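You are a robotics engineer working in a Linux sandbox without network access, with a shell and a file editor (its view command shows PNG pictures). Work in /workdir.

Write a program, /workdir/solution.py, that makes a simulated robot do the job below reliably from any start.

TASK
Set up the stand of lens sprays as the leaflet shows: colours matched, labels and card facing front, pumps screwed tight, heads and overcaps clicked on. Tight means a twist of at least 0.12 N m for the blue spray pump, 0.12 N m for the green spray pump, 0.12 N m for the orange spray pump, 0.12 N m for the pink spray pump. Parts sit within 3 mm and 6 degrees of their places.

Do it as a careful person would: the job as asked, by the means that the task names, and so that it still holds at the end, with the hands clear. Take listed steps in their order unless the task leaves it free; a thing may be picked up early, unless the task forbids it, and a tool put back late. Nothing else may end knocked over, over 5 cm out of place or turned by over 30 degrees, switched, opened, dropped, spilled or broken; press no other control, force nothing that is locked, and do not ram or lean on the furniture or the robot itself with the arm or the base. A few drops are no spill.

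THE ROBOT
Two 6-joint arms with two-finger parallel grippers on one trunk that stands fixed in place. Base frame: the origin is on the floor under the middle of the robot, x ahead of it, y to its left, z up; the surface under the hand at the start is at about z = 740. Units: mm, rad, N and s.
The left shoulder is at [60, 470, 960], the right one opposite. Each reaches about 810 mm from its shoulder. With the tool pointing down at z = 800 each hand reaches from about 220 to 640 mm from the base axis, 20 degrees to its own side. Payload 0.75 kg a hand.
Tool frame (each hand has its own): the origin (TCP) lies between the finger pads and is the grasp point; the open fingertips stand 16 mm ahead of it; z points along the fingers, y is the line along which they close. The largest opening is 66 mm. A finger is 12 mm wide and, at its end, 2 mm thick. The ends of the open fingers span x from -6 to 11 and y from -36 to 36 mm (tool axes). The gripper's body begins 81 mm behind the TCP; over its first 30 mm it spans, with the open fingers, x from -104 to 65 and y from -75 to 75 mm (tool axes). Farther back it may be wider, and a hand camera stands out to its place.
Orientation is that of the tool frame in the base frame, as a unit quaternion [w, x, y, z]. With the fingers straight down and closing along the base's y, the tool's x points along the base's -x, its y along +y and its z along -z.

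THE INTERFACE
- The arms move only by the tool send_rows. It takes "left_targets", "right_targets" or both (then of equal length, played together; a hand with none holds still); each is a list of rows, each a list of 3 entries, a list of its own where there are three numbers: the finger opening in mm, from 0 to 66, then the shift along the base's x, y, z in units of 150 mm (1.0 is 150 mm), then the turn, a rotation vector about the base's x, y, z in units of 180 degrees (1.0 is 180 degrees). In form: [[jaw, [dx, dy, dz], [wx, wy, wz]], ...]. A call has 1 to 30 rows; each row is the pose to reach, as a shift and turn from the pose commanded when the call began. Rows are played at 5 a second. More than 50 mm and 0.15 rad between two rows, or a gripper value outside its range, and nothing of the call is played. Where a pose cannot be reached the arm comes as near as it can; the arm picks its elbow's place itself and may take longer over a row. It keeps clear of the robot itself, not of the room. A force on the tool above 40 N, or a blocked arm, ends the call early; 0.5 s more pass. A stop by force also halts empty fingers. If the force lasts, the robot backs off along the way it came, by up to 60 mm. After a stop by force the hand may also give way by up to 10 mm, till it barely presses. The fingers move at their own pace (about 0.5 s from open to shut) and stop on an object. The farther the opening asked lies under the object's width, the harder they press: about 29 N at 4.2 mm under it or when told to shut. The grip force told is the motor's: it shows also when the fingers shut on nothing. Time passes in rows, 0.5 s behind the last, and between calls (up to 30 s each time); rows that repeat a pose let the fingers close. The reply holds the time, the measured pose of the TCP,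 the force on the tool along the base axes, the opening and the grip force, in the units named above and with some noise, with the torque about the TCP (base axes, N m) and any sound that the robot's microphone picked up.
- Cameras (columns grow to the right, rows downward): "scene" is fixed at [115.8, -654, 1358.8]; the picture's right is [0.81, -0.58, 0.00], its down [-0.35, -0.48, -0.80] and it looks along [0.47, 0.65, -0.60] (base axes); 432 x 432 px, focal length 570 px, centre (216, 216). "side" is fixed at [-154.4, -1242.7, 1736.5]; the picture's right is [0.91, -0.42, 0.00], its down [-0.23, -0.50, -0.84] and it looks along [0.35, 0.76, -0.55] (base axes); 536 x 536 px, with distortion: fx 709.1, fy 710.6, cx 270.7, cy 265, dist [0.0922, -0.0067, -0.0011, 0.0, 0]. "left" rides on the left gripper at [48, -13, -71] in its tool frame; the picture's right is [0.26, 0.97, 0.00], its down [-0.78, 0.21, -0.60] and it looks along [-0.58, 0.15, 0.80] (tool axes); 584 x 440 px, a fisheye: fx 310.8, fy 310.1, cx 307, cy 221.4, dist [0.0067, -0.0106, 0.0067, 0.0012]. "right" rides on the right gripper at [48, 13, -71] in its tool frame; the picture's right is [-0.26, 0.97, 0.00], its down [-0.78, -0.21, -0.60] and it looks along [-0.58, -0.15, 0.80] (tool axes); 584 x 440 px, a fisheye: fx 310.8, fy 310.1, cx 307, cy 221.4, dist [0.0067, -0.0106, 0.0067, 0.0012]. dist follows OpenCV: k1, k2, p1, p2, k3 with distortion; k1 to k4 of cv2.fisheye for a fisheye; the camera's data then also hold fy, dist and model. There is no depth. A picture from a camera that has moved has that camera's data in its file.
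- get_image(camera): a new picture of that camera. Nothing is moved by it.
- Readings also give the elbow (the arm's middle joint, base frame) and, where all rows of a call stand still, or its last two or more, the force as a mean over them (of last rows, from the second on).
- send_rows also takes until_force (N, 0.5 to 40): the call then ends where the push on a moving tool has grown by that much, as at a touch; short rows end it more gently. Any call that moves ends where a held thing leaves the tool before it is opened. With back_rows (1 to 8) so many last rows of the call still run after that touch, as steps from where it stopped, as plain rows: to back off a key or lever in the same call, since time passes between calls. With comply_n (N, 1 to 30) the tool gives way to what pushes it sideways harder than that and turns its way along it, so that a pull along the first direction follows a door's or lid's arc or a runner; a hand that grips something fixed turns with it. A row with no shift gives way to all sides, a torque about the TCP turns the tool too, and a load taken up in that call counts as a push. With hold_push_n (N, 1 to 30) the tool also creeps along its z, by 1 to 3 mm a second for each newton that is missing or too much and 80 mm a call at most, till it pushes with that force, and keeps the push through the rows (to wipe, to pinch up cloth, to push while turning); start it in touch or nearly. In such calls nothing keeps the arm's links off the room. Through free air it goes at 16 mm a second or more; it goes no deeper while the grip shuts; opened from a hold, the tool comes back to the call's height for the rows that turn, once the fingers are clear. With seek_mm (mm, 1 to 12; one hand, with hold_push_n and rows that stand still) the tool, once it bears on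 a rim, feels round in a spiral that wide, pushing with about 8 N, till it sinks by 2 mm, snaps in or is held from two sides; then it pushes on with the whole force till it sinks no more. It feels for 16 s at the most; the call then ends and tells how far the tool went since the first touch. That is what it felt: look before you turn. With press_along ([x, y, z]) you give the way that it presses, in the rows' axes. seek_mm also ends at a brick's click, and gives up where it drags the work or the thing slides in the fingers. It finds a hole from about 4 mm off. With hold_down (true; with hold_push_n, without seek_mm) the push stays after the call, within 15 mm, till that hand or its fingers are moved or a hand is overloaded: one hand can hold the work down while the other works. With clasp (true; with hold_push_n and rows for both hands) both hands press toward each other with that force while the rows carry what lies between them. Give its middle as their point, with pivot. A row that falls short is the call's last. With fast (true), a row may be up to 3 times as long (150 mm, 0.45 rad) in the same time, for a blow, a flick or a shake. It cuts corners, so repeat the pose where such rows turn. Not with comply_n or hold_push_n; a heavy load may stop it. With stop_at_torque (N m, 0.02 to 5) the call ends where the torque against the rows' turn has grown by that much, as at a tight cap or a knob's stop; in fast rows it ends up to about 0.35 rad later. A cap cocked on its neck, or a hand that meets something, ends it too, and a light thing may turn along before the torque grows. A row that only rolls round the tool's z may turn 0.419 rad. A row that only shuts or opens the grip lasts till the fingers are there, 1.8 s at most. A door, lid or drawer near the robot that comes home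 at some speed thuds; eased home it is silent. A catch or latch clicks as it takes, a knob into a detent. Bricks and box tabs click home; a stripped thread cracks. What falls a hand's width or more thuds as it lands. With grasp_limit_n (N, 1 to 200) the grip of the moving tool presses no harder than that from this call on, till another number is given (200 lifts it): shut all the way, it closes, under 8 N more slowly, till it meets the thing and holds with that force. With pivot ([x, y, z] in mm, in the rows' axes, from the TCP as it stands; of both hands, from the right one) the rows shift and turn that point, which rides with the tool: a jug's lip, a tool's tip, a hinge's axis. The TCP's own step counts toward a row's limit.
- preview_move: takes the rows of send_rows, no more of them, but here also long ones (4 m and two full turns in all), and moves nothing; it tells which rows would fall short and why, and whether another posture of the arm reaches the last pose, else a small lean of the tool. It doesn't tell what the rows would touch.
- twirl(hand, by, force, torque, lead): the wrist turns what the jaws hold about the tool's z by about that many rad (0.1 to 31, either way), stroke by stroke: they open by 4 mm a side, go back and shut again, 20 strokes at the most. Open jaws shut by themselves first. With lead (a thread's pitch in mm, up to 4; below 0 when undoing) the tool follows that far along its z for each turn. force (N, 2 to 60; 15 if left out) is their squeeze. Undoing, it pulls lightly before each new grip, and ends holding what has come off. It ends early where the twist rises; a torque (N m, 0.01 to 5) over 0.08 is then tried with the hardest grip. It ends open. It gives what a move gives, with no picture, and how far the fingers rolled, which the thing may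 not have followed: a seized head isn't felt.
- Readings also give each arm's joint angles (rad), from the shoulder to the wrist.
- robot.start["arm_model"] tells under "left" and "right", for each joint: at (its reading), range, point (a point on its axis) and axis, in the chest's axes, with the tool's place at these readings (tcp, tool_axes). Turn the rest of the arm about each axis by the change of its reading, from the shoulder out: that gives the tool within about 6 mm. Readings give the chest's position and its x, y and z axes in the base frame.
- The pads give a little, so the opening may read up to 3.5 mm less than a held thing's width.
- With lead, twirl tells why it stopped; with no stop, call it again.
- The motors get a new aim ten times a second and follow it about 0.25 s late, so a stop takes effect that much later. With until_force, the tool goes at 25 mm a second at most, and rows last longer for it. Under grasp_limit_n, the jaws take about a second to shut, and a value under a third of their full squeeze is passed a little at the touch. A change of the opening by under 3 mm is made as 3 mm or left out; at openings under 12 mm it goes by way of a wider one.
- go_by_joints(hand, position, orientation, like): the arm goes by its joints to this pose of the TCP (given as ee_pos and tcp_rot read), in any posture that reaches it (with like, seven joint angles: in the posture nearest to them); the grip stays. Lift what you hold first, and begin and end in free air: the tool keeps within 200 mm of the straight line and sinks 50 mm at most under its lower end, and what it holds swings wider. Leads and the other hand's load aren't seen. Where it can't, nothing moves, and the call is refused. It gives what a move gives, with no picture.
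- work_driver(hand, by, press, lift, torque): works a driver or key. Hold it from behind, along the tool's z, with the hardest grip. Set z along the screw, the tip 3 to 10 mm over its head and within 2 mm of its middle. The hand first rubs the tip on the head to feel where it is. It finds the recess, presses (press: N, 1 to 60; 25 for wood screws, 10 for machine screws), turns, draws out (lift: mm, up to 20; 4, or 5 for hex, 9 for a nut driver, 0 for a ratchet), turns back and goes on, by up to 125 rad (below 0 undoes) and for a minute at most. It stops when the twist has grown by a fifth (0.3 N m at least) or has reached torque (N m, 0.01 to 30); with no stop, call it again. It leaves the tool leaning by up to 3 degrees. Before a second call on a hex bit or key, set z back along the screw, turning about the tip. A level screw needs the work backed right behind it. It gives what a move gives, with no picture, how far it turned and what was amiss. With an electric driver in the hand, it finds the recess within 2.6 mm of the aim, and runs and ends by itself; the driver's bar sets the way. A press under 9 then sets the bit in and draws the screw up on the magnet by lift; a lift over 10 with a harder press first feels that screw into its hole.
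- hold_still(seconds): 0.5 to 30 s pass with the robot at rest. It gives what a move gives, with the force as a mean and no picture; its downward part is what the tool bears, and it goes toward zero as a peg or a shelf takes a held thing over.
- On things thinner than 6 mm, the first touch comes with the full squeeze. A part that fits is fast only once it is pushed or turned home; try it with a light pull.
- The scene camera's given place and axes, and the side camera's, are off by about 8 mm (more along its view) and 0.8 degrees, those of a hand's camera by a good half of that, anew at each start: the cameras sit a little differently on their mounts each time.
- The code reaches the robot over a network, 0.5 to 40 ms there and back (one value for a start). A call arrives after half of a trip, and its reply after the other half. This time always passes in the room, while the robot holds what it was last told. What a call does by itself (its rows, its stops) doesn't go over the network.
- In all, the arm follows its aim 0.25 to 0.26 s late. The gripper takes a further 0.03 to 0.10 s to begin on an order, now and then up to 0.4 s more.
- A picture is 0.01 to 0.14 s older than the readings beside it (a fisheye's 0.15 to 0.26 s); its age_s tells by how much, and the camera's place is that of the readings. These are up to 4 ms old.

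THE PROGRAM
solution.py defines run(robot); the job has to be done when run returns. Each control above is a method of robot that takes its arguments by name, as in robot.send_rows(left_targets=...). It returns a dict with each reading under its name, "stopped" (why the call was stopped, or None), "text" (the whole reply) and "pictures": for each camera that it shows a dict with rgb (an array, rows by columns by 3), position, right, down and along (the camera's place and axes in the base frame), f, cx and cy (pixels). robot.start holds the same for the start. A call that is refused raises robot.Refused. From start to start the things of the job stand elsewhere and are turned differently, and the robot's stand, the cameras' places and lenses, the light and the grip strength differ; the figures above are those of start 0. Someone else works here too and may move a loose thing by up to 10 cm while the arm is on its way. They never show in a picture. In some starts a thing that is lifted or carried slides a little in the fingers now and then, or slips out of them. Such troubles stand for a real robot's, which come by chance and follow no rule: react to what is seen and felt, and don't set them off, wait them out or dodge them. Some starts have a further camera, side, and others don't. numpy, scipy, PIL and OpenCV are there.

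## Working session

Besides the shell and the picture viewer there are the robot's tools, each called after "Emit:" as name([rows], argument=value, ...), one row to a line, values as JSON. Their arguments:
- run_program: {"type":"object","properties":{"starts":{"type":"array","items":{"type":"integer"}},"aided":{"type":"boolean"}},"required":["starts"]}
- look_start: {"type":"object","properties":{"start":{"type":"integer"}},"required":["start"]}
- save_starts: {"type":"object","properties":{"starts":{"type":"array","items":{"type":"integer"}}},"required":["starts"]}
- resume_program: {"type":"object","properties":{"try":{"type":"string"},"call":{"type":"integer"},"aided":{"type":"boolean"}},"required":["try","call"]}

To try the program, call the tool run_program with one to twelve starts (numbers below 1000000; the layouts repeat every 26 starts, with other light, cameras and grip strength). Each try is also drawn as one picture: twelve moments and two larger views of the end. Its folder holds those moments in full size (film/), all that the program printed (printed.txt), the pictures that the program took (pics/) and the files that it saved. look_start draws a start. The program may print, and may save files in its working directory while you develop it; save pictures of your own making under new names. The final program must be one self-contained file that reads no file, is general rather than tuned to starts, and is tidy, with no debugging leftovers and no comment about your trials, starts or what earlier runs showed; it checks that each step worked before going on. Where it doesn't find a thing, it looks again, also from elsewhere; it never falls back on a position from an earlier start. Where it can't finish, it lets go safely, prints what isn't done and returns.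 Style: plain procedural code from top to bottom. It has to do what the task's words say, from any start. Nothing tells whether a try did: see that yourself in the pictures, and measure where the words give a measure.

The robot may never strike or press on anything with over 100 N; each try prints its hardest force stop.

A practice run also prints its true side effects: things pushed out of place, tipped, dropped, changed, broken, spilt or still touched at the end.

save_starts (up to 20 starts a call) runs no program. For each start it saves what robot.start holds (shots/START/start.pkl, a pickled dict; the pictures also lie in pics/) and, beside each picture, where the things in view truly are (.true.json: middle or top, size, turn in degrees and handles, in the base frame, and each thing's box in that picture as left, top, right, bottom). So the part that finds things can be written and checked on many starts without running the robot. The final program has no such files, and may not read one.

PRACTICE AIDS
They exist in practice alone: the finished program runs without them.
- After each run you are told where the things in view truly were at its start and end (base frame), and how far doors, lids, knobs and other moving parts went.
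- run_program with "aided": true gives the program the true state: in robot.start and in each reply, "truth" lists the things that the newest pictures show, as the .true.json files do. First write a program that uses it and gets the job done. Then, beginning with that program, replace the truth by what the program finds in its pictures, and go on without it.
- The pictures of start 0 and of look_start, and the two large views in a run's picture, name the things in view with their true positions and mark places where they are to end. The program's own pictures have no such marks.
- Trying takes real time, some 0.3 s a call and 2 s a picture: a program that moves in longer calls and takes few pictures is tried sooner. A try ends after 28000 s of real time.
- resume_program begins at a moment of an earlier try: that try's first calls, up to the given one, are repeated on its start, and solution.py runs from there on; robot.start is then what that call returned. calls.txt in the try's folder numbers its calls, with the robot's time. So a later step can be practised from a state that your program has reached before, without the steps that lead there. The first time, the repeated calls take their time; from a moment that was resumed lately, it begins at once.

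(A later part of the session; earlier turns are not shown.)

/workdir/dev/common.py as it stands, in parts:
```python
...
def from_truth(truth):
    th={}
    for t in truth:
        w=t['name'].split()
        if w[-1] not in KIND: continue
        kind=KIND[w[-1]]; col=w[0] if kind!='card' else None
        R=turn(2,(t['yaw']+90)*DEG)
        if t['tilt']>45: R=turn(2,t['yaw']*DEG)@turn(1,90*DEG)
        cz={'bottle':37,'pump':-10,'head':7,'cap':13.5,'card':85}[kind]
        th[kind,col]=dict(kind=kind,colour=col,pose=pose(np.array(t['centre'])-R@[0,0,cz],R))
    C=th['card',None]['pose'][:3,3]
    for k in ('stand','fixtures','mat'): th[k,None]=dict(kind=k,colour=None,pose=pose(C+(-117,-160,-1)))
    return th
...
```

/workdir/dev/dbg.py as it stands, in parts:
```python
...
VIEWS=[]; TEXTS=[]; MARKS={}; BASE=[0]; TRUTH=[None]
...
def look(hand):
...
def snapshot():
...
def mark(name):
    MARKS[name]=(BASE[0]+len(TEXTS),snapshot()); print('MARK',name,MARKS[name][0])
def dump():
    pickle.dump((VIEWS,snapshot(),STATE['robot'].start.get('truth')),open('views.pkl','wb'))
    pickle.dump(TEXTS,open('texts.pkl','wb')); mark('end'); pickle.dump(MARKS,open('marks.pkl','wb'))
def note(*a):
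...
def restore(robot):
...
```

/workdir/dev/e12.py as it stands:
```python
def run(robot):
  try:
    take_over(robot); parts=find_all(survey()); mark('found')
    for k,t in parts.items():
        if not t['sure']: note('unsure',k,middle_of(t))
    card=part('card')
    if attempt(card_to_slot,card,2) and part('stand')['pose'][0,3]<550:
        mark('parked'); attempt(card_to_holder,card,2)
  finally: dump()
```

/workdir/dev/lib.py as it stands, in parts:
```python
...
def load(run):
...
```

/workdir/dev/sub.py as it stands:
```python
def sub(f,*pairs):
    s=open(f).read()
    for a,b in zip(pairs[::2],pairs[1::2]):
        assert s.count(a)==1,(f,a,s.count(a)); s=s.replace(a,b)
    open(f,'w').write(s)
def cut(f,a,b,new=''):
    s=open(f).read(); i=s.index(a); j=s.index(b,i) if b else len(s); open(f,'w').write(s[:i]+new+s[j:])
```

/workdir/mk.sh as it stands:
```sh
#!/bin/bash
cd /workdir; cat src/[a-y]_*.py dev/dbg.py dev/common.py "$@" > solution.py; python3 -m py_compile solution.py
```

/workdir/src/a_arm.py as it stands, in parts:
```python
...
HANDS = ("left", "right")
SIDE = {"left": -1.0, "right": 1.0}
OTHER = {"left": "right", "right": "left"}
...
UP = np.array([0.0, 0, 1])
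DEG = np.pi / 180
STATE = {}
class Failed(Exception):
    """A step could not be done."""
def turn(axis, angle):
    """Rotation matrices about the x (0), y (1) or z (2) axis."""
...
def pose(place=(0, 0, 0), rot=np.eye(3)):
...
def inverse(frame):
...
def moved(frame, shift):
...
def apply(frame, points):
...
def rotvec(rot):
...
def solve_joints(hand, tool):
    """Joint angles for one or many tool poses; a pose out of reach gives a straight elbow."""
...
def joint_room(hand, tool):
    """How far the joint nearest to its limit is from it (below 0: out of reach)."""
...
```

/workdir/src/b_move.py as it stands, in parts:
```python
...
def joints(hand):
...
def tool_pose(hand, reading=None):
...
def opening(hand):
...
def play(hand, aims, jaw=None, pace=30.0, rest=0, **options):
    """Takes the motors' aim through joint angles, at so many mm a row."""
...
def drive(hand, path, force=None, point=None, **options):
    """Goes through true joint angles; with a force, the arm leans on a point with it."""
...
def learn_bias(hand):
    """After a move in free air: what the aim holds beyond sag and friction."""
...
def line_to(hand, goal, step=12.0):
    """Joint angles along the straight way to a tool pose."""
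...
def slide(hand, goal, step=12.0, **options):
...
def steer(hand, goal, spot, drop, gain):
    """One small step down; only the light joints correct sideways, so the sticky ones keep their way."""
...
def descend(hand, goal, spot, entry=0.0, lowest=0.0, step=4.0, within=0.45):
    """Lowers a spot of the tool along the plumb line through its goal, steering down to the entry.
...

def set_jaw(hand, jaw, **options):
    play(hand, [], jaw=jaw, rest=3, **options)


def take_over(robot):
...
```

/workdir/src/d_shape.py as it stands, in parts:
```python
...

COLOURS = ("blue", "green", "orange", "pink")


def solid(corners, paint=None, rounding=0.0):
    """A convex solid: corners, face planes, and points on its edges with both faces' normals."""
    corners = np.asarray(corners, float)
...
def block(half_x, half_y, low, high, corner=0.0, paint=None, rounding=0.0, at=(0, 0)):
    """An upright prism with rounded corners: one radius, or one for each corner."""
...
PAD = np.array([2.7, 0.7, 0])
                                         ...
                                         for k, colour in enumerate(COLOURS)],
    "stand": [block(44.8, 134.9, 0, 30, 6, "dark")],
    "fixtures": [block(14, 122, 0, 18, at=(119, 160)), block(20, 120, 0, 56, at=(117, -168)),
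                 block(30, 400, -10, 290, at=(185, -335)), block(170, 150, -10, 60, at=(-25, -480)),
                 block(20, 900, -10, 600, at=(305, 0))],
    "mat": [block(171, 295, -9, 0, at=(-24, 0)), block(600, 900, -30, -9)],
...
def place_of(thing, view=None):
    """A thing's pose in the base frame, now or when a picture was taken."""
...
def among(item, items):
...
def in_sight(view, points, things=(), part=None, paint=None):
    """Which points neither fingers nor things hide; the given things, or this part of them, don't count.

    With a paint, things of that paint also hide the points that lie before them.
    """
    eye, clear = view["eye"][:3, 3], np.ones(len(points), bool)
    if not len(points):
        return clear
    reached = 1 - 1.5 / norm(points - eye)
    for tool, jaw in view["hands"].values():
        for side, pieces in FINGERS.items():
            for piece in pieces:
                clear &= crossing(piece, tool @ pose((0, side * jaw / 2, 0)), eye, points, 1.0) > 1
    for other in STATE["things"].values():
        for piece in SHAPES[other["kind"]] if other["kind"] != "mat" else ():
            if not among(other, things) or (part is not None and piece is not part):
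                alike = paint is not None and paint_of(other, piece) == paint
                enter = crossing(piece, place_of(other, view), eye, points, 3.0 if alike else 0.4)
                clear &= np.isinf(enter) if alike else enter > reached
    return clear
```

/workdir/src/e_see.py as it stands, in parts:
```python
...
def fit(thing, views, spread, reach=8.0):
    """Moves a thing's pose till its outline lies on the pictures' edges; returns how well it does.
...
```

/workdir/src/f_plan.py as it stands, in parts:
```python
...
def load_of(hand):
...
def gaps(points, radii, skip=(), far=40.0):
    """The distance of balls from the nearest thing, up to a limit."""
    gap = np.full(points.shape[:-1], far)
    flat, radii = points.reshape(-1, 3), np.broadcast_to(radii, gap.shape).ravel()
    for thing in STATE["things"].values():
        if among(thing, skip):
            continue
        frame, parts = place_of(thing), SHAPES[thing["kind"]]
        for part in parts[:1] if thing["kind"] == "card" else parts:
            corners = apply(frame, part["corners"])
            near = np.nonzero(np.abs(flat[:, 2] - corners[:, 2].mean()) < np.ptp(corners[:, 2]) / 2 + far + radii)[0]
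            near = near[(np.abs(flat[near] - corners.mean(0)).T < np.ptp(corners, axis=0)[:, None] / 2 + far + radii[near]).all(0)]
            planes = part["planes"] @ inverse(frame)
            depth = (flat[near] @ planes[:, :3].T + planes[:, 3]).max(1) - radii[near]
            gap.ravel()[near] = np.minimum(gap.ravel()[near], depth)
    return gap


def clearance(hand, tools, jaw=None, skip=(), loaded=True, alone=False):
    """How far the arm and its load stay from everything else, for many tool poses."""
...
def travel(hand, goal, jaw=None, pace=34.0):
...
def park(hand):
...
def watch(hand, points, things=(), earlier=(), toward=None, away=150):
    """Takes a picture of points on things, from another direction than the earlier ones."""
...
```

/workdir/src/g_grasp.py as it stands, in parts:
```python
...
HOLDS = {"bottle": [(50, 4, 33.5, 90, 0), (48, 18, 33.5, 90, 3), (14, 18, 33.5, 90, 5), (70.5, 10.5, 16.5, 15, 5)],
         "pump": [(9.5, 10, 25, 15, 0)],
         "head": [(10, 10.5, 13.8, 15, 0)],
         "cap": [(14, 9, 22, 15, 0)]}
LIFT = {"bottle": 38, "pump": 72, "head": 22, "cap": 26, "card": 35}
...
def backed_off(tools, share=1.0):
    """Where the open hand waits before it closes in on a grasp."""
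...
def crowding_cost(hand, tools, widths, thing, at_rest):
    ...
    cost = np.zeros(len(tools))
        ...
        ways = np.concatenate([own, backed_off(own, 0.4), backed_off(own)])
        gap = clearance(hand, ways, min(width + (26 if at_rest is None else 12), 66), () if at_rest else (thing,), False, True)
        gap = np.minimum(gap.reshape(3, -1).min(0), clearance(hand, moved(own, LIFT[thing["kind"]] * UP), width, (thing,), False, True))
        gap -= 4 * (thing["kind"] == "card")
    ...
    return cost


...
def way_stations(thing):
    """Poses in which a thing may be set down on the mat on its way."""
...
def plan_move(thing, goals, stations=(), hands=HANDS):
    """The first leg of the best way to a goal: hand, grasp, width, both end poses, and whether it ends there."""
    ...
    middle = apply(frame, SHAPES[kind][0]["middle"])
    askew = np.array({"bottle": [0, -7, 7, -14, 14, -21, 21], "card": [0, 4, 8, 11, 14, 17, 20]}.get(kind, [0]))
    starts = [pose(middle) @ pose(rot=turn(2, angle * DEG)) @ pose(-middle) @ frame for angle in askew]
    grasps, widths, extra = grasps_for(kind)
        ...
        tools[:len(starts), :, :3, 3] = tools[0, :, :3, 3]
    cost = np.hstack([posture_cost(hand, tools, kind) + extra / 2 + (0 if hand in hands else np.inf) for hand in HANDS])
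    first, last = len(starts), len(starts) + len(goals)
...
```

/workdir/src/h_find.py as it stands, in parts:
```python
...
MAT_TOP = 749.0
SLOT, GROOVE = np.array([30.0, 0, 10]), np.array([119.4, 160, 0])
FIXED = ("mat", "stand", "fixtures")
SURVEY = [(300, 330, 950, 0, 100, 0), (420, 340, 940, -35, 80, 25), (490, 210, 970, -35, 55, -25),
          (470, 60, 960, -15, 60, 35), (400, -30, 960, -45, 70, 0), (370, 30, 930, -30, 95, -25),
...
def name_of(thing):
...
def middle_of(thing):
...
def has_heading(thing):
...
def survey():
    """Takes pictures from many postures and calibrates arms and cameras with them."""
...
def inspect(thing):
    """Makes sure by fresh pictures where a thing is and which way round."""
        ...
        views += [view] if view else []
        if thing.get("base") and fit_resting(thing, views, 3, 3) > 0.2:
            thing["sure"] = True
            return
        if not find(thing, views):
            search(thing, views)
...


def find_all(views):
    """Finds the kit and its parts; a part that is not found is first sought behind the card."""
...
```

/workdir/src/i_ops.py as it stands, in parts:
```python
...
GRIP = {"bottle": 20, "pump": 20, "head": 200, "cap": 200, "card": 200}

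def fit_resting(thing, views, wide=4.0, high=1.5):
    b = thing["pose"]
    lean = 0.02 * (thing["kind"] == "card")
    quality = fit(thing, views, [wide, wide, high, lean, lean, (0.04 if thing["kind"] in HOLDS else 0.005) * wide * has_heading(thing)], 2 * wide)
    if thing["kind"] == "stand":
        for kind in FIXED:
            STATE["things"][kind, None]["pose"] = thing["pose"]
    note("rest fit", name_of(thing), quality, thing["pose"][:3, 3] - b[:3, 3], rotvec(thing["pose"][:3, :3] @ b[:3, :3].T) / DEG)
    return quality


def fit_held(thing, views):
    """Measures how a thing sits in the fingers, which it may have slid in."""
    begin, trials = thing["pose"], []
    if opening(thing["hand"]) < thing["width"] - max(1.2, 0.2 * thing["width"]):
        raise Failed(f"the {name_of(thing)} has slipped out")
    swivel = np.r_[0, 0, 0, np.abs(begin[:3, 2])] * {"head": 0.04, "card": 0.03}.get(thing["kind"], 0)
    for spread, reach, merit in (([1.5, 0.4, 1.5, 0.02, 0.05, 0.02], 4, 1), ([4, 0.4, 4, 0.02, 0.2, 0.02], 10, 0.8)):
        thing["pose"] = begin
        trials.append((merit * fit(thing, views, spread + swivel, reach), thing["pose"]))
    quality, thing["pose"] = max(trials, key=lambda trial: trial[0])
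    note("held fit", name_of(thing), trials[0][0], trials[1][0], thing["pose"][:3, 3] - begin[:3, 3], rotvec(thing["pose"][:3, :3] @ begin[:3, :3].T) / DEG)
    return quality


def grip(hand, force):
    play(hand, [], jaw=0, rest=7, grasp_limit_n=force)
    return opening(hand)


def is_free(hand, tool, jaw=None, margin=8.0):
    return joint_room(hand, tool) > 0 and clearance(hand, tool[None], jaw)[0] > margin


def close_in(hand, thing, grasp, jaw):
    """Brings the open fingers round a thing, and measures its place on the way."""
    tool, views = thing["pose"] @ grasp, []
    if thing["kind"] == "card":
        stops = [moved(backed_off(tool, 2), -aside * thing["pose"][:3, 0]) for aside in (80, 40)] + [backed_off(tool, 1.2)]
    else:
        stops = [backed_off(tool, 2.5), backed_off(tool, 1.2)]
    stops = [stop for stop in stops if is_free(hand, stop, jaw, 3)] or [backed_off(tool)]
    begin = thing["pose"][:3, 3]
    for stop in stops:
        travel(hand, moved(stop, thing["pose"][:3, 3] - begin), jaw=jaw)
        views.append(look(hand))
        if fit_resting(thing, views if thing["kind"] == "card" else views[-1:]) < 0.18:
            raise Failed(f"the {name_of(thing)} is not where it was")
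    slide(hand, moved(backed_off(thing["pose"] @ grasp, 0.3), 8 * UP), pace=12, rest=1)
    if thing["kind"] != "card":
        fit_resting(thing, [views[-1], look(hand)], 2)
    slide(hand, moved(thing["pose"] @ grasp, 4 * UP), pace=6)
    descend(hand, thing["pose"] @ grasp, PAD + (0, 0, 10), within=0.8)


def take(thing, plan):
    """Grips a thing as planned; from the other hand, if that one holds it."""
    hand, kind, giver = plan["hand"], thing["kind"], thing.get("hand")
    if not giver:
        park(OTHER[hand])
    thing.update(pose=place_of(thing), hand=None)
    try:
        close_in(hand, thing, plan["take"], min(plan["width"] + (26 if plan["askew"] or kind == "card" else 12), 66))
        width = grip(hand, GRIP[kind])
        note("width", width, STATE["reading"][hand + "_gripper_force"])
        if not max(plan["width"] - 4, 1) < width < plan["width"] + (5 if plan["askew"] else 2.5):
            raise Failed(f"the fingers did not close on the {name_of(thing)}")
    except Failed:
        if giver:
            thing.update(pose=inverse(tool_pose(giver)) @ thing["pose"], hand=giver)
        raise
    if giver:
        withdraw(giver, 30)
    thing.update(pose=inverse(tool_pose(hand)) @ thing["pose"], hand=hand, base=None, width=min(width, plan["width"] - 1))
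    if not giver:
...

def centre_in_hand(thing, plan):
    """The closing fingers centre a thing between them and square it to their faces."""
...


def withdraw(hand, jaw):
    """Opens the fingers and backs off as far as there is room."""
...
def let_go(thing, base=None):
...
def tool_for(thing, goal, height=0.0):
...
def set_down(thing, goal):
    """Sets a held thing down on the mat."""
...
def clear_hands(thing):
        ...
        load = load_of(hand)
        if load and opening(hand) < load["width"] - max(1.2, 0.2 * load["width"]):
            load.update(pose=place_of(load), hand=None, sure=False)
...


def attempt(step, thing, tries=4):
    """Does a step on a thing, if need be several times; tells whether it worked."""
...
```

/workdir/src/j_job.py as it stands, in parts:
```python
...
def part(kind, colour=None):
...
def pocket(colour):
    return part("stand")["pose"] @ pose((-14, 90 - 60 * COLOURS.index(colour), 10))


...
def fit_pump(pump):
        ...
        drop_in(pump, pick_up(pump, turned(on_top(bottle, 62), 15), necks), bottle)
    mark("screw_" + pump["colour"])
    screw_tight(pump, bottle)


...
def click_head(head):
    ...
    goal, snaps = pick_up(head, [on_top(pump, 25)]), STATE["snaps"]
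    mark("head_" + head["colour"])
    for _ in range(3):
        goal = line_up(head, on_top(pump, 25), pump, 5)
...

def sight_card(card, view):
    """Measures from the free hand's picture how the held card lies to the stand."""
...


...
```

```bash
cd /workdir && python3 - <<'E'
exec(open('/workdir/dev/sub.py').read())
sub('src/d_shape.py','''    "stand": [block(44.8, 134.9, 0, 30, 6, "dark")],
    "fixtures": [block(14, 122, 0, 18, at=(119, 160)), block(20, 120, 0, 56, at=(117, -168)),
                 block(30, 400, -10, 290, at=(185, -335)), block(170, 150, -10, 60, at=(-25, -480)),
                 block(20, 900, -10, 600, at=(305, 0))],''','''    "stand": [block(44.8, 134.9, 0, 30, 6, "dark"), block(1.9, 110.5, 28.4, 28.5, 0, "shade", at=SLOT[:2])] + [
        block(17.4, 17.4, 28.4, 28.5, 0, "shade", at=place[:2]) for place in POCKETS.values()],
    "holder": [block(14.8, 122, 0, 18, at=GROOVE[:2]), block(1.85, 110.3, 17.9, 18, 0, "shade", at=GROOVE[:2])],
    "fixtures": [block(20, 120, 0, 56, at=(117, -168)), block(30, 400, -10, 290, at=(185, -335)),
                 block(170, 150, -10, 60, at=(-25, -480)), block(20, 900, -10, 600, at=(305, 0))],''',
'''COLOURS = ("blue", "green", "orange", "pink")
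''','''COLOURS = ("blue", "green", "orange", "pink")
FIXED = ("mat", "stand", "holder", "fixtures")
POCKETS = {colour: np.array([-14.5, 90 - 60 * k, 10]) for k, colour in enumerate(COLOURS)}
SLOT, GROOVE = np.array([30.5, 0, 10]), np.array([120.0, 160, 0])
''',
'''if other["kind"] != "mat" else ():
            if not among(other, things) or''','''if other["kind"] != "mat" else ():
            if piece["paint"] == "shade":
                continue
            if not among(other, things) or''')
sub('src/h_find.py','''SLOT, GROOVE = np.array([30.0, 0, 10]), np.array([119.4, 160, 0])
FIXED = ("mat", "stand", "fixtures")
''','')
sub('src/f_plan.py','parts[:1] if thing["kind"] == "card" else parts','parts[:1] if thing["kind"] in ("card", "stand", "holder") else parts')
sub('src/b_move.py','''def set_jaw(''','''def lift(hand, height):
    """Draws the hand straight up; no joint is sent on ahead of those that stick."""
    begin = tool_pose(hand)
    drive(hand, line_to(hand, moved(begin, 4 * UP)), pace=4)
    for _ in range(int(height / 5) + 7):
        risen = (tool_pose(hand) - begin)[2, 3]
        note("   lift", (tool_pose(hand) - begin)[:3, 3], rotvec(tool_pose(hand)[:3, :3] @ begin[:3, :3].T) / DEG)
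        if risen > height - 3:
            return learn_bias(hand)
        play(hand, [STATE["aim"][hand] + 0.85 * (solve_joints(hand, moved(begin, (risen + 7) * UP)) - joints(hand))], pace=4)
    raise Failed(f"the {hand} hand's load is stuck")


def set_jaw(''')
sub('src/g_grasp.py','''gap = clearance(hand, ways, min(width + (26 if at_rest is None else 12), 66), () if at_rest else (thing,), False, True)''',
'''gap = clearance(hand, ways, min(width + (26 if at_rest is None else 12), 66), () if at_rest else (thing,), False,
                        not (at_rest and thing.get("hand")))''',
'''(0 if hand in hands else np.inf)''','''(0 if hand in hands and not load_of(hand) else np.inf)''',
'''"card": [0, 4, 8, 11, 14, 17, 20]}.get(kind, [0]))''','''"card": [0, 4, 8, 11, 14, 17, 20]}.get(kind, [0]))
    askew = askew[:1] if thing.get("hand") else askew''')
cut('src/i_ops.py','def fit_resting','def grip(','''def fit_resting(thing, views, wide=4.0, high=1.5):
    b = thing["pose"]
    lean = 0.02 * (thing["kind"] == "card")
    quality = fit(thing, views, [wide, wide, high, lean, lean, (0.04 if thing["kind"] in HOLDS else 0.005) * wide * has_heading(thing)], 2 * wide)
    if thing["kind"] in FIXED:
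        for kind in FIXED:
            STATE["things"][kind, None]["pose"] = thing["pose"]
    note("rest fit", name_of(thing), quality, thing["pose"][:3, 3] - b[:3, 3], rotvec(thing["pose"][:3, :3] @ b[:3, :3].T) / DEG)
    return quality


def has_slipped_out(thing):
    return opening(thing["hand"]) < thing["width"] - max(1.2, 0.2 * thing["width"])


def fit_held(thing, views):
    """Measures how a thing sits in the fingers, which it may have slid in."""
    begin, trials = thing["pose"], []
    if has_slipped_out(thing):
        raise Failed(f"the {name_of(thing)} has slipped out")
    swivel = np.r_[0, 0, 0, np.abs(begin[:3, 2])] * 0.04 * (thing["kind"] == "head")
    searches = [([1.5, 0.4, 1.5, 0.02, 0.05, 0.02], 4, 1), ([4, 0.4, 4, 0.02, 0.2, 0.02], 10, 0.8)]
    if thing["kind"] == "card":
        searches = [([1.5, 1.5, 1.5, 0.012, 0.015, 0.012], 4, 1), ([8, 3, 8, 0.03, 0.08, 0.03], 22, 0.85)]
    for spread, reach, merit in searches:
        thing["pose"] = begin
        trials.append((merit * fit(thing, views, spread + swivel, reach), thing["pose"]))
    quality, thing["pose"] = max(trials, key=lambda trial: trial[0])
    note("held fit", name_of(thing), trials[0][0], trials[1][0], thing["pose"][:3, 3] - begin[:3, 3], rotvec(thing["pose"][:3, :3] @ begin[:3, :3].T) / DEG)
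    return quality


''')
cut('src/i_ops.py','def close_in','def centre_in_hand','''def close_in(hand, thing, grasp, jaw):
    """Brings the open fingers round a thing, and measures its place on the way."""
    begin, views, is_card = place_of(thing), [], thing["kind"] == "card"
    tool = begin @ grasp
    if is_card:
        stops = [moved(backed_off(tool, 2), -aside * begin[:3, 0]) for aside in (80, 40)] + [backed_off(tool, 1.2)]
    else:
        stops = [backed_off(tool, 2.5), backed_off(tool, 1.2)]
    for stop in [stop for stop in stops if is_free(hand, stop, jaw, 3)] or [backed_off(tool)]:
        travel(hand, moved(stop, (place_of(thing) - begin)[:3, 3]), jaw=jaw)
        views.append(look(hand))
        if (fit_held if thing.get("hand") else fit_resting)(thing, views if is_card else views[-1:]) < 0.18:
            raise Failed(f"the {name_of(thing)} is not where it was")
    slide(hand, moved(backed_off(place_of(thing) @ grasp, 0.3), 8 * UP), pace=12, rest=1)
    if not is_card:
        fit_resting(thing, [views[-1], look(hand)], 2)
    slide(hand, moved(place_of(thing) @ grasp, 4 * UP), pace=6)
    descend(hand, place_of(thing) @ grasp, PAD + (0, 0, 10), within=0.8)


def take(thing, plan):
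    """Grips a thing as planned; from the other hand, if that one holds it."""
    hand, kind, giver = plan["hand"], thing["kind"], thing.get("hand")
    if not giver:
        park(OTHER[hand])
    close_in(hand, thing, plan["take"], min(plan["width"] + (26 if plan["askew"] or kind == "card" else 12), 66))
    in_hand = inverse(tool_pose(hand)) @ place_of(thing)
    width = grip(hand, GRIP[kind])
    note("width", width, STATE["reading"][hand + "_gripper_force"])
    if not max(plan["width"] - 4, 1) < width < plan["width"] + (5 if plan["askew"] else 2.5):
        raise Failed(f"the fingers did not close on the {name_of(thing)}")
    thing.update(pose=in_hand, hand=hand, base=None, width=min(width, plan["width"] - 1))
    if giver:
        withdraw(giver, 30)
    else:
        lift(hand, LIFT[kind])
    centre_in_hand(thing, plan)
    if kind != "card":
        fit_held(thing, [look(hand)])


''')
sub('src/i_ops.py','''if load and opening(hand) < load["width"] - max(1.2, 0.2 * load["width"]):''','if load and has_slipped_out(load):')
sub('src/j_job.py','pose((-14, 90 - 60 * COLOURS.index(colour), 10))','pose(POCKETS[colour])')
cut('src/j_job.py','def sight_card',None,'''def hold_card(card, goal, hands):
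    """Has one of some hands hold the card so that it reaches a goal; if need be, they pass it on."""
    between = pose((420, 0, MAT_TOP + 145), part("stand")["pose"][:3, :3])
    goal = between if goal is None else goal
    for _ in range(4):
        hand = card.get("hand")
        if hand in hands and joint_room(hand, np.array([tool_for(card, goal, up) for up in (0, 40)])).min() > -0.06:
            return
        if hand:
            park(OTHER[hand])
            travel(hand, tool_for(card, between))
        elif not card["sure"]:
            inspect(card)
        plan = plan_move(card, [goal], hands=hands) or plan_move(card, [between])
        if plan is None:
            break
        note("PLAN card", STATE["dbg"])
        take(card, plan)
        mark("card_" + card["hand"])
    raise Failed("no way is found to move it")


def corner_miss(card, goal, corner):
    """How far a corner of the held card is from its goal, in a new picture by the other hand."""
    if fit_held(card, [look(OTHER[card["hand"]])]) < 0.2:
        raise Failed("it is not seen in the hand")
    miss = (apply(place_of(card), corner) - apply(goal, corner)) @ part("stand")["pose"][:3, :3]
    note("  corner", miss, rotvec(place_of(card)[:3, :3] @ goal[:3, :3].T) / DEG)
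    return miss


def find_groove(card, tilted, corner, depth):
    """Sweeps the card's sinking corner across a groove till it drops in; returns how far aside that is."""
    hand, across = card["hand"], tilted[:3, 0]
    for sweep in (0.6, -0.7, 1.0, -1.2, 0.7, -0.6):
        trial = moved(tilted, -1.5 * sweep * across)
        drive(hand, solve_joints(hand, np.array([tool_for(card, trial, depth + up) for up in (17, 12, 8)])), pace=4)
        learn_bias(hand)
        miss = corner_miss(card, tilted, corner)
        for _ in range(8):
            if miss[2] < depth + 1 or (miss[2] < depth + 3 and abs(miss[0] + 1.5 * sweep) < 0.7 and abs(miss[1]) < 1.2):
                break
            steer(hand, tool_for(card, trial), apply(card["pose"], corner), np.clip(miss[2] - depth - 2, 0, 3), 0.7)
            miss = corner_miss(card, tilted, corner)
        for step in (-1.5, -1, 0, 1, 2, 3):
            steer(hand, tool_for(card, moved(tilted, step * sweep * across)), apply(card["pose"], corner), 1.5, 0.7)
            miss = corner_miss(card, tilted, corner)
            if miss[2] < depth - 2.5:
                return miss[0]
    raise Failed("its corner does not find the groove")


def slot_card(card, base, place, depth, hands):
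    """Puts the card into a groove with its far corner first, watched by the other hand's camera."""
    hold_card(card, base["pose"] @ place, hands)
    hand, far = card["hand"], SIDE[card["hand"]]
    corner, views = np.array([0, 110 * far, 0]), []
    slanted = place @ pose(corner - (0, far, 0), turn(0, -3.5 * DEG * far)) @ pose(-corner)
    park(OTHER[hand])
    travel(hand, tool_for(card, base["pose"] @ slanted, depth + 22))
    seen = apply(base["pose"] @ place, [corner + depth * UP, corner * 0.8 + (depth + 45) * UP])
    for toward in ((-1, 0.3 * far, 0.8), (-0.4, far, 0.8)):
        view = watch(OTHER[hand], seen, [card, base], views, toward, 200)
        views += [view] if view else []
    if min(fit_resting(base, views, 3, 2.5), fit_held(card, views)) < 0.2:
        raise Failed("it is not seen over the groove")
    mark("card_over")
    goal, tilted = base["pose"] @ place, base["pose"] @ slanted
    aside = find_groove(card, tilted, corner, depth) * goal[:3, 0]
    for _ in range(3):
        for _ in range(2):
            steer(hand, tool_for(card, moved(tilted, aside + 0.5 * far * goal[:3, 1])), apply(card["pose"], corner), 2, 0.4)
        if corner_miss(card, tilted, corner)[2] < 5:
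            break
    if corner_miss(card, tilted, corner)[2] < 9:
        drive(hand, line_to(hand, tool_for(card, moved(goal, aside), -1), 2), pace=2)
    corner_miss(card, goal, corner)
    if apply(inverse(goal) @ place_of(card), [corner, -corner])[:, 2].max() > 9:
        lift(hand, 30)
        raise Failed("it does not go down the groove")
    let_go(card, base)
    view = look(OTHER[hand])
    shift = apply(inverse(goal) @ card["pose"], [corner, -corner])[:, 2] if fit_resting(card, [view], 2, 3) > 0.2 else np.inf
    note("MISS card", shift, rotvec(card["pose"][:3, :3]) / DEG)
    if np.abs(shift).max() > 3:
        raise Failed("it does not sit down in the groove")


def card_to_slot(card):
    slot_card(card, part("stand"), pose(SLOT), 20, HANDS)


def card_to_holder(card):
    """The holder's groove is no longer than the card, so the card's left end is left resting on its rim."""
    slot_card(card, part("holder"), pose(GROOVE + (0, -102, 0), turn(0, 4.9 * DEG)) @ pose((0, 110, 0)), 18, ["left"])


def is_behind_card(thing):
    x, y, _ = apply(inverse(part("holder")["pose"]), middle_of(thing)) - GROOVE
    return x > 0 and abs(y) < 170


def bring_forward(bottle):
    """The right hand holds the card out of the way while the left one sets a bottle down in the open."""
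    hold_card(part("card"), None, ["right"])
    park("right")
    inspect(bottle)
    plan = plan_move(bottle, way_stations(bottle))
    if plan is None:
        raise Failed("no way is found to take it from behind the card")
    note("PLAN", name_of(bottle), STATE["dbg"])
    take(bottle, plan)
    set_down(bottle, plan["goal"])
''')
open('src/k_run.py','w').write('''

# ---------------------------------------------------------------- the job

STEPS = (("bottle", stand_bottle), ("pump", fit_pump), ("head", click_head), ("cap", click_cap))


def set_up(parts, done):
    card, colours = part("card"), COLOURS
    for kind, step in STEPS:
        for _ in range(2):
            for thing in sorted((parts[kind, colour] for colour in colours), key=is_behind_card):
                if name_of(thing) in done:
                    continue
                mark(kind + "_" + thing["colour"])
                if kind == "bottle" and is_behind_card(thing):
                    attempt(bring_forward, thing, 3)
                    mark("brought")
                    if card.get("hand") and not attempt(card_to_holder, card, 3):
                        attempt(card_to_slot, card, 3)
                    mark("returned")
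                if attempt(step, thing, 3):
                    done.append(name_of(thing))
        colours = [colour for colour in colours if f"{colour} {kind}" in done]
        if STOP == kind:
            return
    mark("card")
    if attempt(card_to_slot, card, 4):
        done.append("card")


def job(robot, parts=None, done=None):
    done = done or []
    try:
        if parts is None:
            take_over(robot)
            parts = find_all(survey())
        STATE["parts"], STATE["done"] = parts, done
        set_up(parts, done)
    except Failed as trouble:
        print(trouble)
    for hand in HANDS:
        try:
            park(hand)
        except Failed as trouble:
            print(trouble)
    left = [name for name in [f"{colour} {kind}" for kind, _ in STEPS for colour in COLOURS] + ["card"] if name not in done]
    print("Not done: " + ", ".join(left) if left else "The stand is set up.")
''')
sub('src/j_job.py','''    mark("screw_" + pump["colour"])\n''','''    mark("screw_" + pump["colour"])\n''','''    mark("head_" + head["colour"])\n''','')
sub('src/h_find.py','''        if thing.get("base") and fit_resting(thing, views, 3, 3) > 0.2:
            thing["sure"] = True
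            return
''','''        if (thing.get("base") or thing["kind"] == "card") and fit_resting(thing, views, 3, 3) > 0.2:
            thing["sure"] = True
            return
        if thing["kind"] == "card":
            raise Failed("the card is not where it was")
''')
sub('dev/common.py',"for k in ('stand','fixtures','mat'): th[k,None]","for k in FIXED: th[k,None]")
open('dev/j.py','w').write('''
def run(robot):
  try:
    if 'SAVED' in globals():
        restore(robot); job(robot,STATE['parts'],STATE['done'])
    else: job(robot)
  finally: dump()
''')
open('dev/stop.py','w').write('STOP="bottle"\n')
E
./mk.sh dev/stop.py dev/j.py; grep -n "def note" -A2 dev/dbg.py
```

```text
15:def note(*a):
16-    print('%4d'%len(VIEWS),*[str(x).replace('np.float64','').replace('np.int64','') if not isinstance(x,float) else round(x,2) for x in a])
17-_call=call
```

```bash
cd /workdir && python3 - <<'E'
exec(open('/workdir/dev/sub.py').read())
sub('dev/dbg.py','''def note(*a):
    print('%4d'%len(VIEWS),*[str(x).replace('np.float64','').replace('np.int64','') if not isinstance(x,float) else round(x,2) for x in a])
''','''_print=print; LOG=open('log.txt','w'); TROUBLES=[0]
class Enough(Exception): pass
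def print(*a):
    _print(*a); _print('>>>>',*a,file=LOG)
def note(*a):
    _print('%4d'%len(VIEWS),*[str(x).replace('np.float64','').replace('np.int64','') if not isinstance(x,float) else round(x,2) for x in a],file=LOG); LOG.flush()
    if a[0]=='TROUBLE':
        TROUBLES[0]+=1
        if TROUBLES[0]>=MOST: raise Enough()
''',"print('MARK',name,MARKS[name][0])","note('MARK',name,MARKS[name][0])",
"    pickle.dump((VIEWS,snapshot()","    LOG.flush()\n    pickle.dump((VIEWS,snapshot()")
sub('dev/j.py','  finally: dump()','  except Enough: print("enough")\n  finally: dump()')
open('dev/stop.py','w').write('STOP=None; MOST=4\n')
E
./mk.sh dev/stop.py dev/j.py
```

```text
(no output)
```

Emit:
run_program(starts=[0,1,2,4,5,6], aided=true)

```text
start 0: the program ran to its end; ended at 460 s after 336 calls; force stops 0; side effects: sp header is still touched; picture: runs/020_start0/film.png
truly, at the start (base frame, mm): blue atomiser bottle middle [335.0, 100.0, 786.0], turned 75.0 degrees; green atomiser bottle middle [710.0, 153.0, 757.0], turned -60.0 degrees; orange atomiser bottle middle [447.0, 158.0, 786.0], turned -91.0 degrees; pink atomiser bottle middle [473.0, 212.0, 786.0], turned -32.0 degrees; header card middle [640.0, 180.0, 835.0], turned -90.0 degrees; blue spray pump middle [638.0, -115.0, 795.0], turned -90.0 degrees; blue spray head middle [493.0, -235.0, 756.0], turned -90.0 degrees; blue overcap middle [416.0, -180.0, 760.0], turned -122.0 degrees; green spray pump middle [638.0, -235.0, 795.0], turned -90.0 degrees; green spray head middle [553.0, -235.0, 756.0], turned -90.0 degrees; green overcap middle [373.0, -170.0, 762.0], turned -90.0 degrees; orange spray pump middle [638.0, -55.0, 795.0], turned -90.0 degrees; orange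 spray head middle [504.0, -177.0, 756.0], turned -59.0 degrees; orange overcap middle [433.0, -235.0, 762.0], turned -90.0 degrees; pink spray pump middle [638.0, -175.0, 795.0], turned -90.0 degrees; pink spray head middle [553.0, -170.0, 756.0], turned -90.0 degrees
truly, at the end (base frame, mm): blue atomiser bottle middle [509.0, 109.0, 796.0], turned -91.0 degrees; green atomiser bottle middle [710.0, 153.0, 757.0], turned -60.0 degrees; orange atomiser bottle middle [509.0, -10.0, 796.0], turned -90.0 degrees; pink atomiser bottle middle [510.0, -70.0, 796.0], turned -89.0 degrees; header card middle [645.0, 175.0, 890.0], turned -90.0 degrees; blue spray pump middle [638.0, -115.0, 795.0], turned -90.0 degrees; blue spray head middle [493.0, -235.0, 756.0], turned -90.0 degrees; blue overcap middle [415.0, -179.0, 760.0], turned 148.0 degrees; green spray pump middle [638.0, -235.0, 795.0], turned -90.0 degrees; green spray head middle [553.0, -235.0, 756.0], turned -90.0 degrees; green overcap middle [373.0, -170.0, 762.0], turned -90.0 degrees; orange spray pump middle [638.0, -55.0, 795.0], turned -90.0 degrees; orange spray head middle [504.0, -177.0, 756.0], turned -59.0 degrees; orange overcap middle [433.0, -235.0, 762.0], turned -90.0 degrees; pink spray pump middle [638.0, -175.0, 795.0], turned -90.0 degrees; pink spray head middle [553.0, -170.0, 756.0], turned -90.0 degrees
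green bottle: the right arm finds no clear way
green bottle: no way is found to take it from behind the card
green bottle: no way is found to take it from behind the card
card: it does not go down the groove
enough

start 1: the program ran to its end; ended at 499 s after 352 calls; force stops 0; side effects: none; picture: runs/020_start1/film.png
truly, at the start (base frame, mm): blue atomiser bottle middle [379.0, -32.0, 786.0], turned 36.0 degrees; green atomiser bottle middle [542.0, 234.0, 786.0], turned 116.0 degrees; orange atomiser bottle middle [311.0, 5.0, 786.0], turned -18.0 degrees; pink atomiser bottle middle [642.0, 106.0, 777.0], turned 152.0 degrees; header card middle [590.0, 130.0, 835.0], turned -90.0 degrees; blue spray pump middle [588.0, -165.0, 795.0], turned -90.0 degrees; blue spray head middle [443.0, -285.0, 756.0], turned -90.0 degrees; blue overcap middle [385.0, -235.0, 760.0], turned 149.0 degrees; green spray pump middle [588.0, -285.0, 795.0], turned -90.0 degrees; green spray head middle [486.0, -295.0, 756.0], turned 112.0 degrees; green overcap middle [323.0, -220.0, 762.0], turned -90.0 degrees; orange spray pump middle [588.0, -105.0, 795.0], turned -90.0 degrees; orange spray head middle [443.0, -220.0, 756.0], turned -90.0 degrees; orange overcap middle [383.0, -285.0, 762.0], turned -90.0 degrees; pink spray pump middle [588.0, -225.0, 795.0], turned -90.0 degrees; pink spray head middle [503.0, -220.0, 756.0], turned -90.0 degrees
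truly, at the end (base frame, mm): blue atomiser bottle middle [458.0, 61.0, 796.0], turned -90.0 degrees; green atomiser bottle middle [458.0, 0.0, 796.0], turned -89.0 degrees; orange atomiser bottle middle [459.0, -60.0, 796.0], turned -89.0 degrees; pink atomiser bottle middle [642.0, 106.0, 777.0], turned 152.0 degrees; header card middle [593.0, 131.0, 843.0], turned -90.0 degrees; blue spray pump middle [588.0, -165.0, 795.0], turned -90.0 degrees; blue spray head middle [443.0, -285.0, 756.0], turned -90.0 degrees; blue overcap middle [385.0, -235.0, 760.0], turned 149.0 degrees; green spray pump middle [588.0, -285.0, 795.0], turned -90.0 degrees; green spray head middle [486.0, -295.0, 756.0], turned 112.0 degrees; green overcap middle [323.0, -220.0, 762.0], turned -90.0 degrees; orange spray pump middle [588.0, -105.0, 795.0], turned -90.0 degrees; orange spray head middle [443.0, -220.0, 756.0], turned -90.0 degrees; orange overcap middle [383.0, -285.0, 762.0], turned -90.0 degrees; pink spray pump middle [588.0, -225.0, 795.0], turned -90.0 degrees; pink spray head middle [503.0, -220.0, 756.0], turned -90.0 degrees
pink bottle: the right arm finds no clear way
pink bottle: the right arm finds no clear way
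pink bottle: the right arm finds no clear way
pink bottle: no way is found to move the pink bottle
enough

start 2: the program ran to its end; ended at 2518 s after 1800 calls; force stops 0; side effects: none; picture: runs/020_start2/film.png
truly, at the start (base frame, mm): blue atomiser bottle middle [365.0, 283.0, 786.0], turned 0.0 degrees; green atomiser bottle middle [292.0, 37.0, 786.0], turned -28.0 degrees; orange atomiser bottle middle [311.0, 121.0, 786.0], turned 6.0 degrees; pink atomiser bottle middle [482.0, 304.0, 786.0], turned 22.0 degrees; header card middle [590.0, 180.0, 835.0], turned -90.0 degrees; blue spray pump middle [588.0, -115.0, 795.0], turned -90.0 degrees; blue spray head middle [443.0, -235.0, 756.0], turned -90.0 degrees; blue overcap middle [383.0, -170.0, 762.0], turned -90.0 degrees; green spray pump middle [588.0, -235.0, 795.0], turned -90.0 degrees; green spray head middle [503.0, -235.0, 756.0], turned -90.0 degrees; green overcap middle [337.0, -186.0, 760.0], turned 117.0 degrees; orange spray pump middle [588.0, -55.0, 795.0], turned -90.0 degrees; orange spray head middle [458.0, -179.0, 756.0], turned 2.0 degrees; orange overcap middle [383.0, -235.0, 762.0], turned -90.0 degrees; pink spray pump middle [588.0, -175.0, 795.0], turned -90.0 degrees; pink spray head middle [503.0, -170.0, 756.0], turned -90.0 degrees
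truly, at the end (base frame, mm): blue atomiser bottle middle [359.0, 45.0, 766.0], turned 150.0 degrees; green atomiser bottle middle [462.0, 48.0, 796.0], turned -92.0 degrees; orange atomiser bottle middle [460.0, -13.0, 796.0], turned -92.0 degrees; pink atomiser bottle middle [460.0, -72.0, 796.0], turned -93.0 degrees; header card middle [589.0, 180.0, 835.0], turned -90.0 degrees; blue spray pump middle [352.0, 32.0, 766.0], turned 150.0 degrees; blue spray head middle [332.0, -3.0, 766.0], turned 150.0 degrees; blue overcap middle [383.0, -170.0, 762.0], turned -90.0 degrees; green spray pump middle [462.0, 48.0, 811.0], turned -2.0 degrees; green spray head middle [462.0, 48.0, 851.0], turned -89.0 degrees; green overcap middle [336.0, -187.0, 760.0], turned -153.0 degrees; orange spray pump middle [460.0, -13.0, 811.0], turned -62.0 degrees; orange spray head middle [458.0, -179.0, 756.0], turned 2.0 degrees; orange overcap middle [383.0, -235.0, 762.0], turned -90.0 degrees; pink spray pump middle [460.0, -72.0, 811.0], turned 10.0 degrees; pink spray head middle [503.0, -170.0, 756.0], turned -90.0 degrees
blue head: it does not sit right on its pump
blue head: the blue pump is not where it was
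blue head: the blue head is not where it was
green head: it does not sit right on its pump
enough

start 4: the program ran to its end; ended at 1165 s after 782 calls; force stops 0; side effects: sp pump green is still touched; picture: runs/020_start4/film.png
truly, at the start (base frame, mm): blue atomiser bottle middle [288.0, 264.0, 786.0], turned -132.0 degrees; green atomiser bottle middle [310.0, 110.0, 786.0], turned -25.0 degrees; orange atomiser bottle middle [363.0, 18.0, 786.0], turned 39.0 degrees; pink atomiser bottle middle [377.0, 82.0, 786.0], turned 62.0 degrees; header card middle [590.0, 230.0, 835.0], turned -90.0 degrees; blue spray pump middle [588.0, -65.0, 795.0], turned -90.0 degrees; blue spray head middle [443.0, -185.0, 756.0], turned -90.0 degrees; blue overcap middle [383.0, -120.0, 762.0], turned -90.0 degrees; green spray pump middle [588.0, -185.0, 795.0], turned -90.0 degrees; green spray head middle [503.0, -185.0, 756.0], turned -90.0 degrees; green overcap middle [323.0, -120.0, 762.0], turned -90.0 degrees; orange spray pump middle [588.0, -5.0, 795.0], turned -90.0 degrees; orange spray head middle [443.0, -120.0, 756.0], turned -90.0 degrees; orange overcap middle [380.0, -202.0, 760.0], turned -152.0 degrees; pink spray pump middle [588.0, -125.0, 795.0], turned -90.0 degrees; pink spray head middle [503.0, -120.0, 756.0], turned -90.0 degrees
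truly, at the end (base frame, mm): blue atomiser bottle middle [479.0, 155.0, 796.0], turned -95.0 degrees; green atomiser bottle middle [475.0, 96.0, 796.0], turned -95.0 degrees; orange atomiser bottle middle [469.0, 36.0, 796.0], turned -95.0 degrees; pink atomiser bottle middle [463.0, -23.0, 796.0], turned -95.0 degrees; header card middle [589.0, 230.0, 835.0], turned -90.0 degrees; blue spray pump middle [479.0, 155.0, 811.0], turned -30.0 degrees; blue spray head middle [443.0, -185.0, 756.0], turned -90.0 degrees; blue overcap middle [383.0, -120.0, 762.0], turned -90.0 degrees; green spray pump middle [463.0, 95.0, 883.0], turned -2.0 degrees; green spray head middle [503.0, -185.0, 756.0], turned -90.0 degrees; green overcap middle [323.0, -120.0, 762.0], turned -90.0 degrees; orange spray pump middle [588.0, -5.0, 795.0], turned -90.0 degrees; orange spray head middle [443.0, -120.0, 756.0], turned -90.0 degrees; orange overcap middle [379.0, -201.0, 760.0], turned 118.0 degrees; pink spray pump middle [588.0, -125.0, 795.0], turned -90.0 degrees; pink spray head middle [503.0, -120.0, 756.0], turned -90.0 degrees
blue pump: the left arm was stopped: stopped in row 5 (left hand): the held thing left the tool; the commanded pose is now the measured one
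blue pump: the blue pump is not found
blue pump: the blue pump is not found
green pump: the green pump does not go into its place
enough

start 5: the program ran to its end; ended at 575 s after 407 calls; force stops 0; side effects: none; picture: runs/020_start5/film.png
truly, at the start (base frame, mm): blue atomiser bottle middle [418.0, 253.0, 786.0], turned -27.0 degrees; green atomiser bottle middle [342.0, 254.0, 786.0], turned -2.0 degrees; orange atomiser bottle middle [281.0, 231.0, 786.0], turned 18.0 degrees; pink atomiser bottle middle [325.0, 67.0, 786.0], turned 112.0 degrees; header card middle [590.0, 130.0, 835.0], turned -90.0 degrees; blue spray pump middle [588.0, -165.0, 795.0], turned -90.0 degrees; blue spray head middle [443.0, -285.0, 756.0], turned -90.0 degrees; blue overcap middle [383.0, -220.0, 762.0], turned -90.0 degrees; green spray pump middle [588.0, -285.0, 795.0], turned -90.0 degrees; green spray head middle [503.0, -285.0, 756.0], turned -90.0 degrees; green overcap middle [304.0, -214.0, 760.0], turned 75.0 degrees; orange spray pump middle [588.0, -105.0, 795.0], turned -90.0 degrees; orange spray head middle [443.0, -220.0, 756.0], turned -90.0 degrees; orange overcap middle [383.0, -285.0, 762.0], turned -90.0 degrees; pink spray pump middle [588.0, -225.0, 795.0], turned -90.0 degrees; pink spray head middle [503.0, -220.0, 756.0], turned -90.0 degrees
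truly, at the end (base frame, mm): blue atomiser bottle middle [460.0, 60.0, 796.0], turned -90.0 degrees; green atomiser bottle middle [460.0, -1.0, 796.0], turned -90.0 degrees; orange atomiser bottle middle [459.0, -60.0, 796.0], turned -90.0 degrees; pink atomiser bottle middle [460.0, -119.0, 796.0], turned -90.0 degrees; header card middle [588.0, 130.0, 835.0], turned -90.0 degrees; blue spray pump middle [588.0, -165.0, 795.0], turned -90.0 degrees; blue spray head middle [443.0, -285.0, 756.0], turned -90.0 degrees; blue overcap middle [383.0, -220.0, 762.0], turned -90.0 degrees; green spray pump middle [588.0, -285.0, 795.0], turned -90.0 degrees; green spray head middle [503.0, -285.0, 756.0], turned -90.0 degrees; green overcap middle [302.0, -214.0, 760.0], turned 165.0 degrees; orange spray pump middle [588.0, -105.0, 795.0], turned -90.0 degrees; orange spray head middle [443.0, -220.0, 756.0], turned -90.0 degrees; orange overcap middle [383.0, -285.0, 762.0], turned -90.0 degrees; pink spray pump middle [588.0, -225.0, 795.0], turned -90.0 degrees; pink spray head middle [503.0, -220.0, 756.0], turned -90.0 degrees
orange bottle: the orange bottle does not go into its place
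blue pump: no way is found to move the blue pump
blue pump: no way is found to move the blue pump
blue pump: no way is found to move the blue pump
enough

start 6: the program ran to its end; ended at 3140 s after 2306 calls; force stops 1, the hardest at 40 N; side effects: none; picture: runs/020_start6/film.png
truly, at the start (base frame, mm): blue atomiser bottle middle [420.0, -92.0, 786.0], turned -8.0 degrees; green atomiser bottle middle [473.0, -8.0, 786.0], turned -103.0 degrees; orange atomiser bottle middle [606.0, 230.0, 786.0], turned 61.0 degrees; pink atomiser bottle middle [511.0, 246.0, 786.0], turned -59.0 degrees; header card middle [690.0, 130.0, 835.0], turned -90.0 degrees; blue spray pump middle [688.0, -165.0, 795.0], turned -90.0 degrees; blue spray head middle [549.0, -298.0, 756.0], turned 155.0 degrees; blue overcap middle [481.0, -237.0, 760.0], turned -4.0 degrees; green spray pump middle [688.0, -285.0, 795.0], turned -90.0 degrees; green spray head middle [603.0, -285.0, 756.0], turned -90.0 degrees; green overcap middle [435.0, -232.0, 760.0], turned -156.0 degrees; orange spray pump middle [688.0, -105.0, 795.0], turned -90.0 degrees; orange spray head middle [543.0, -220.0, 756.0], turned -90.0 degrees; orange overcap middle [483.0, -285.0, 762.0], turned -90.0 degrees; pink spray pump middle [688.0, -225.0, 795.0], turned -90.0 degrees; pink spray head middle [603.0, -220.0, 756.0], turned -90.0 degrees
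truly, at the end (base frame, mm): blue atomiser bottle middle [561.0, 59.0, 796.0], turned -91.0 degrees; green atomiser bottle middle [561.0, -1.0, 796.0], turned -91.0 degrees; orange atomiser bottle middle [560.0, -60.0, 796.0], turned -91.0 degrees; pink atomiser bottle middle [558.0, -120.0, 796.0], turned -91.0 degrees; header card middle [688.0, 129.0, 835.0], turned -90.0 degrees; blue spray pump middle [561.0, 59.0, 811.0], turned -60.0 degrees; blue spray head middle [418.0, 81.0, 756.0], turned 59.0 degrees; blue overcap middle [480.0, -236.0, 760.0], turned 86.0 degrees; green spray pump middle [561.0, -1.0, 811.0], turned -80.0 degrees; green spray head middle [561.0, -1.0, 851.0], turned -89.0 degrees; green overcap middle [433.0, -231.0, 760.0], turned 114.0 degrees; orange spray pump middle [560.0, -60.0, 811.0], turned -46.0 degrees; orange spray head middle [542.0, -221.0, 756.0], turned -90.0 degrees; orange overcap middle [482.0, -285.0, 762.0], turned -90.0 degrees; pink spray pump middle [558.0, -120.0, 811.0], turned -91.0 degrees; pink spray head middle [602.0, -221.0, 756.0], turned -90.0 degrees
blue head: the left arm was stopped: stopped in row 4 (left hand): the force on the tool passed its limit at 40 N (the readings are from after the stop); the commanded pose is now the measured one
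blue head: the fingers did not close on the blue head
blue head: the fingers did not close on the blue head
green head: it does not sit right on its pump
enough
```

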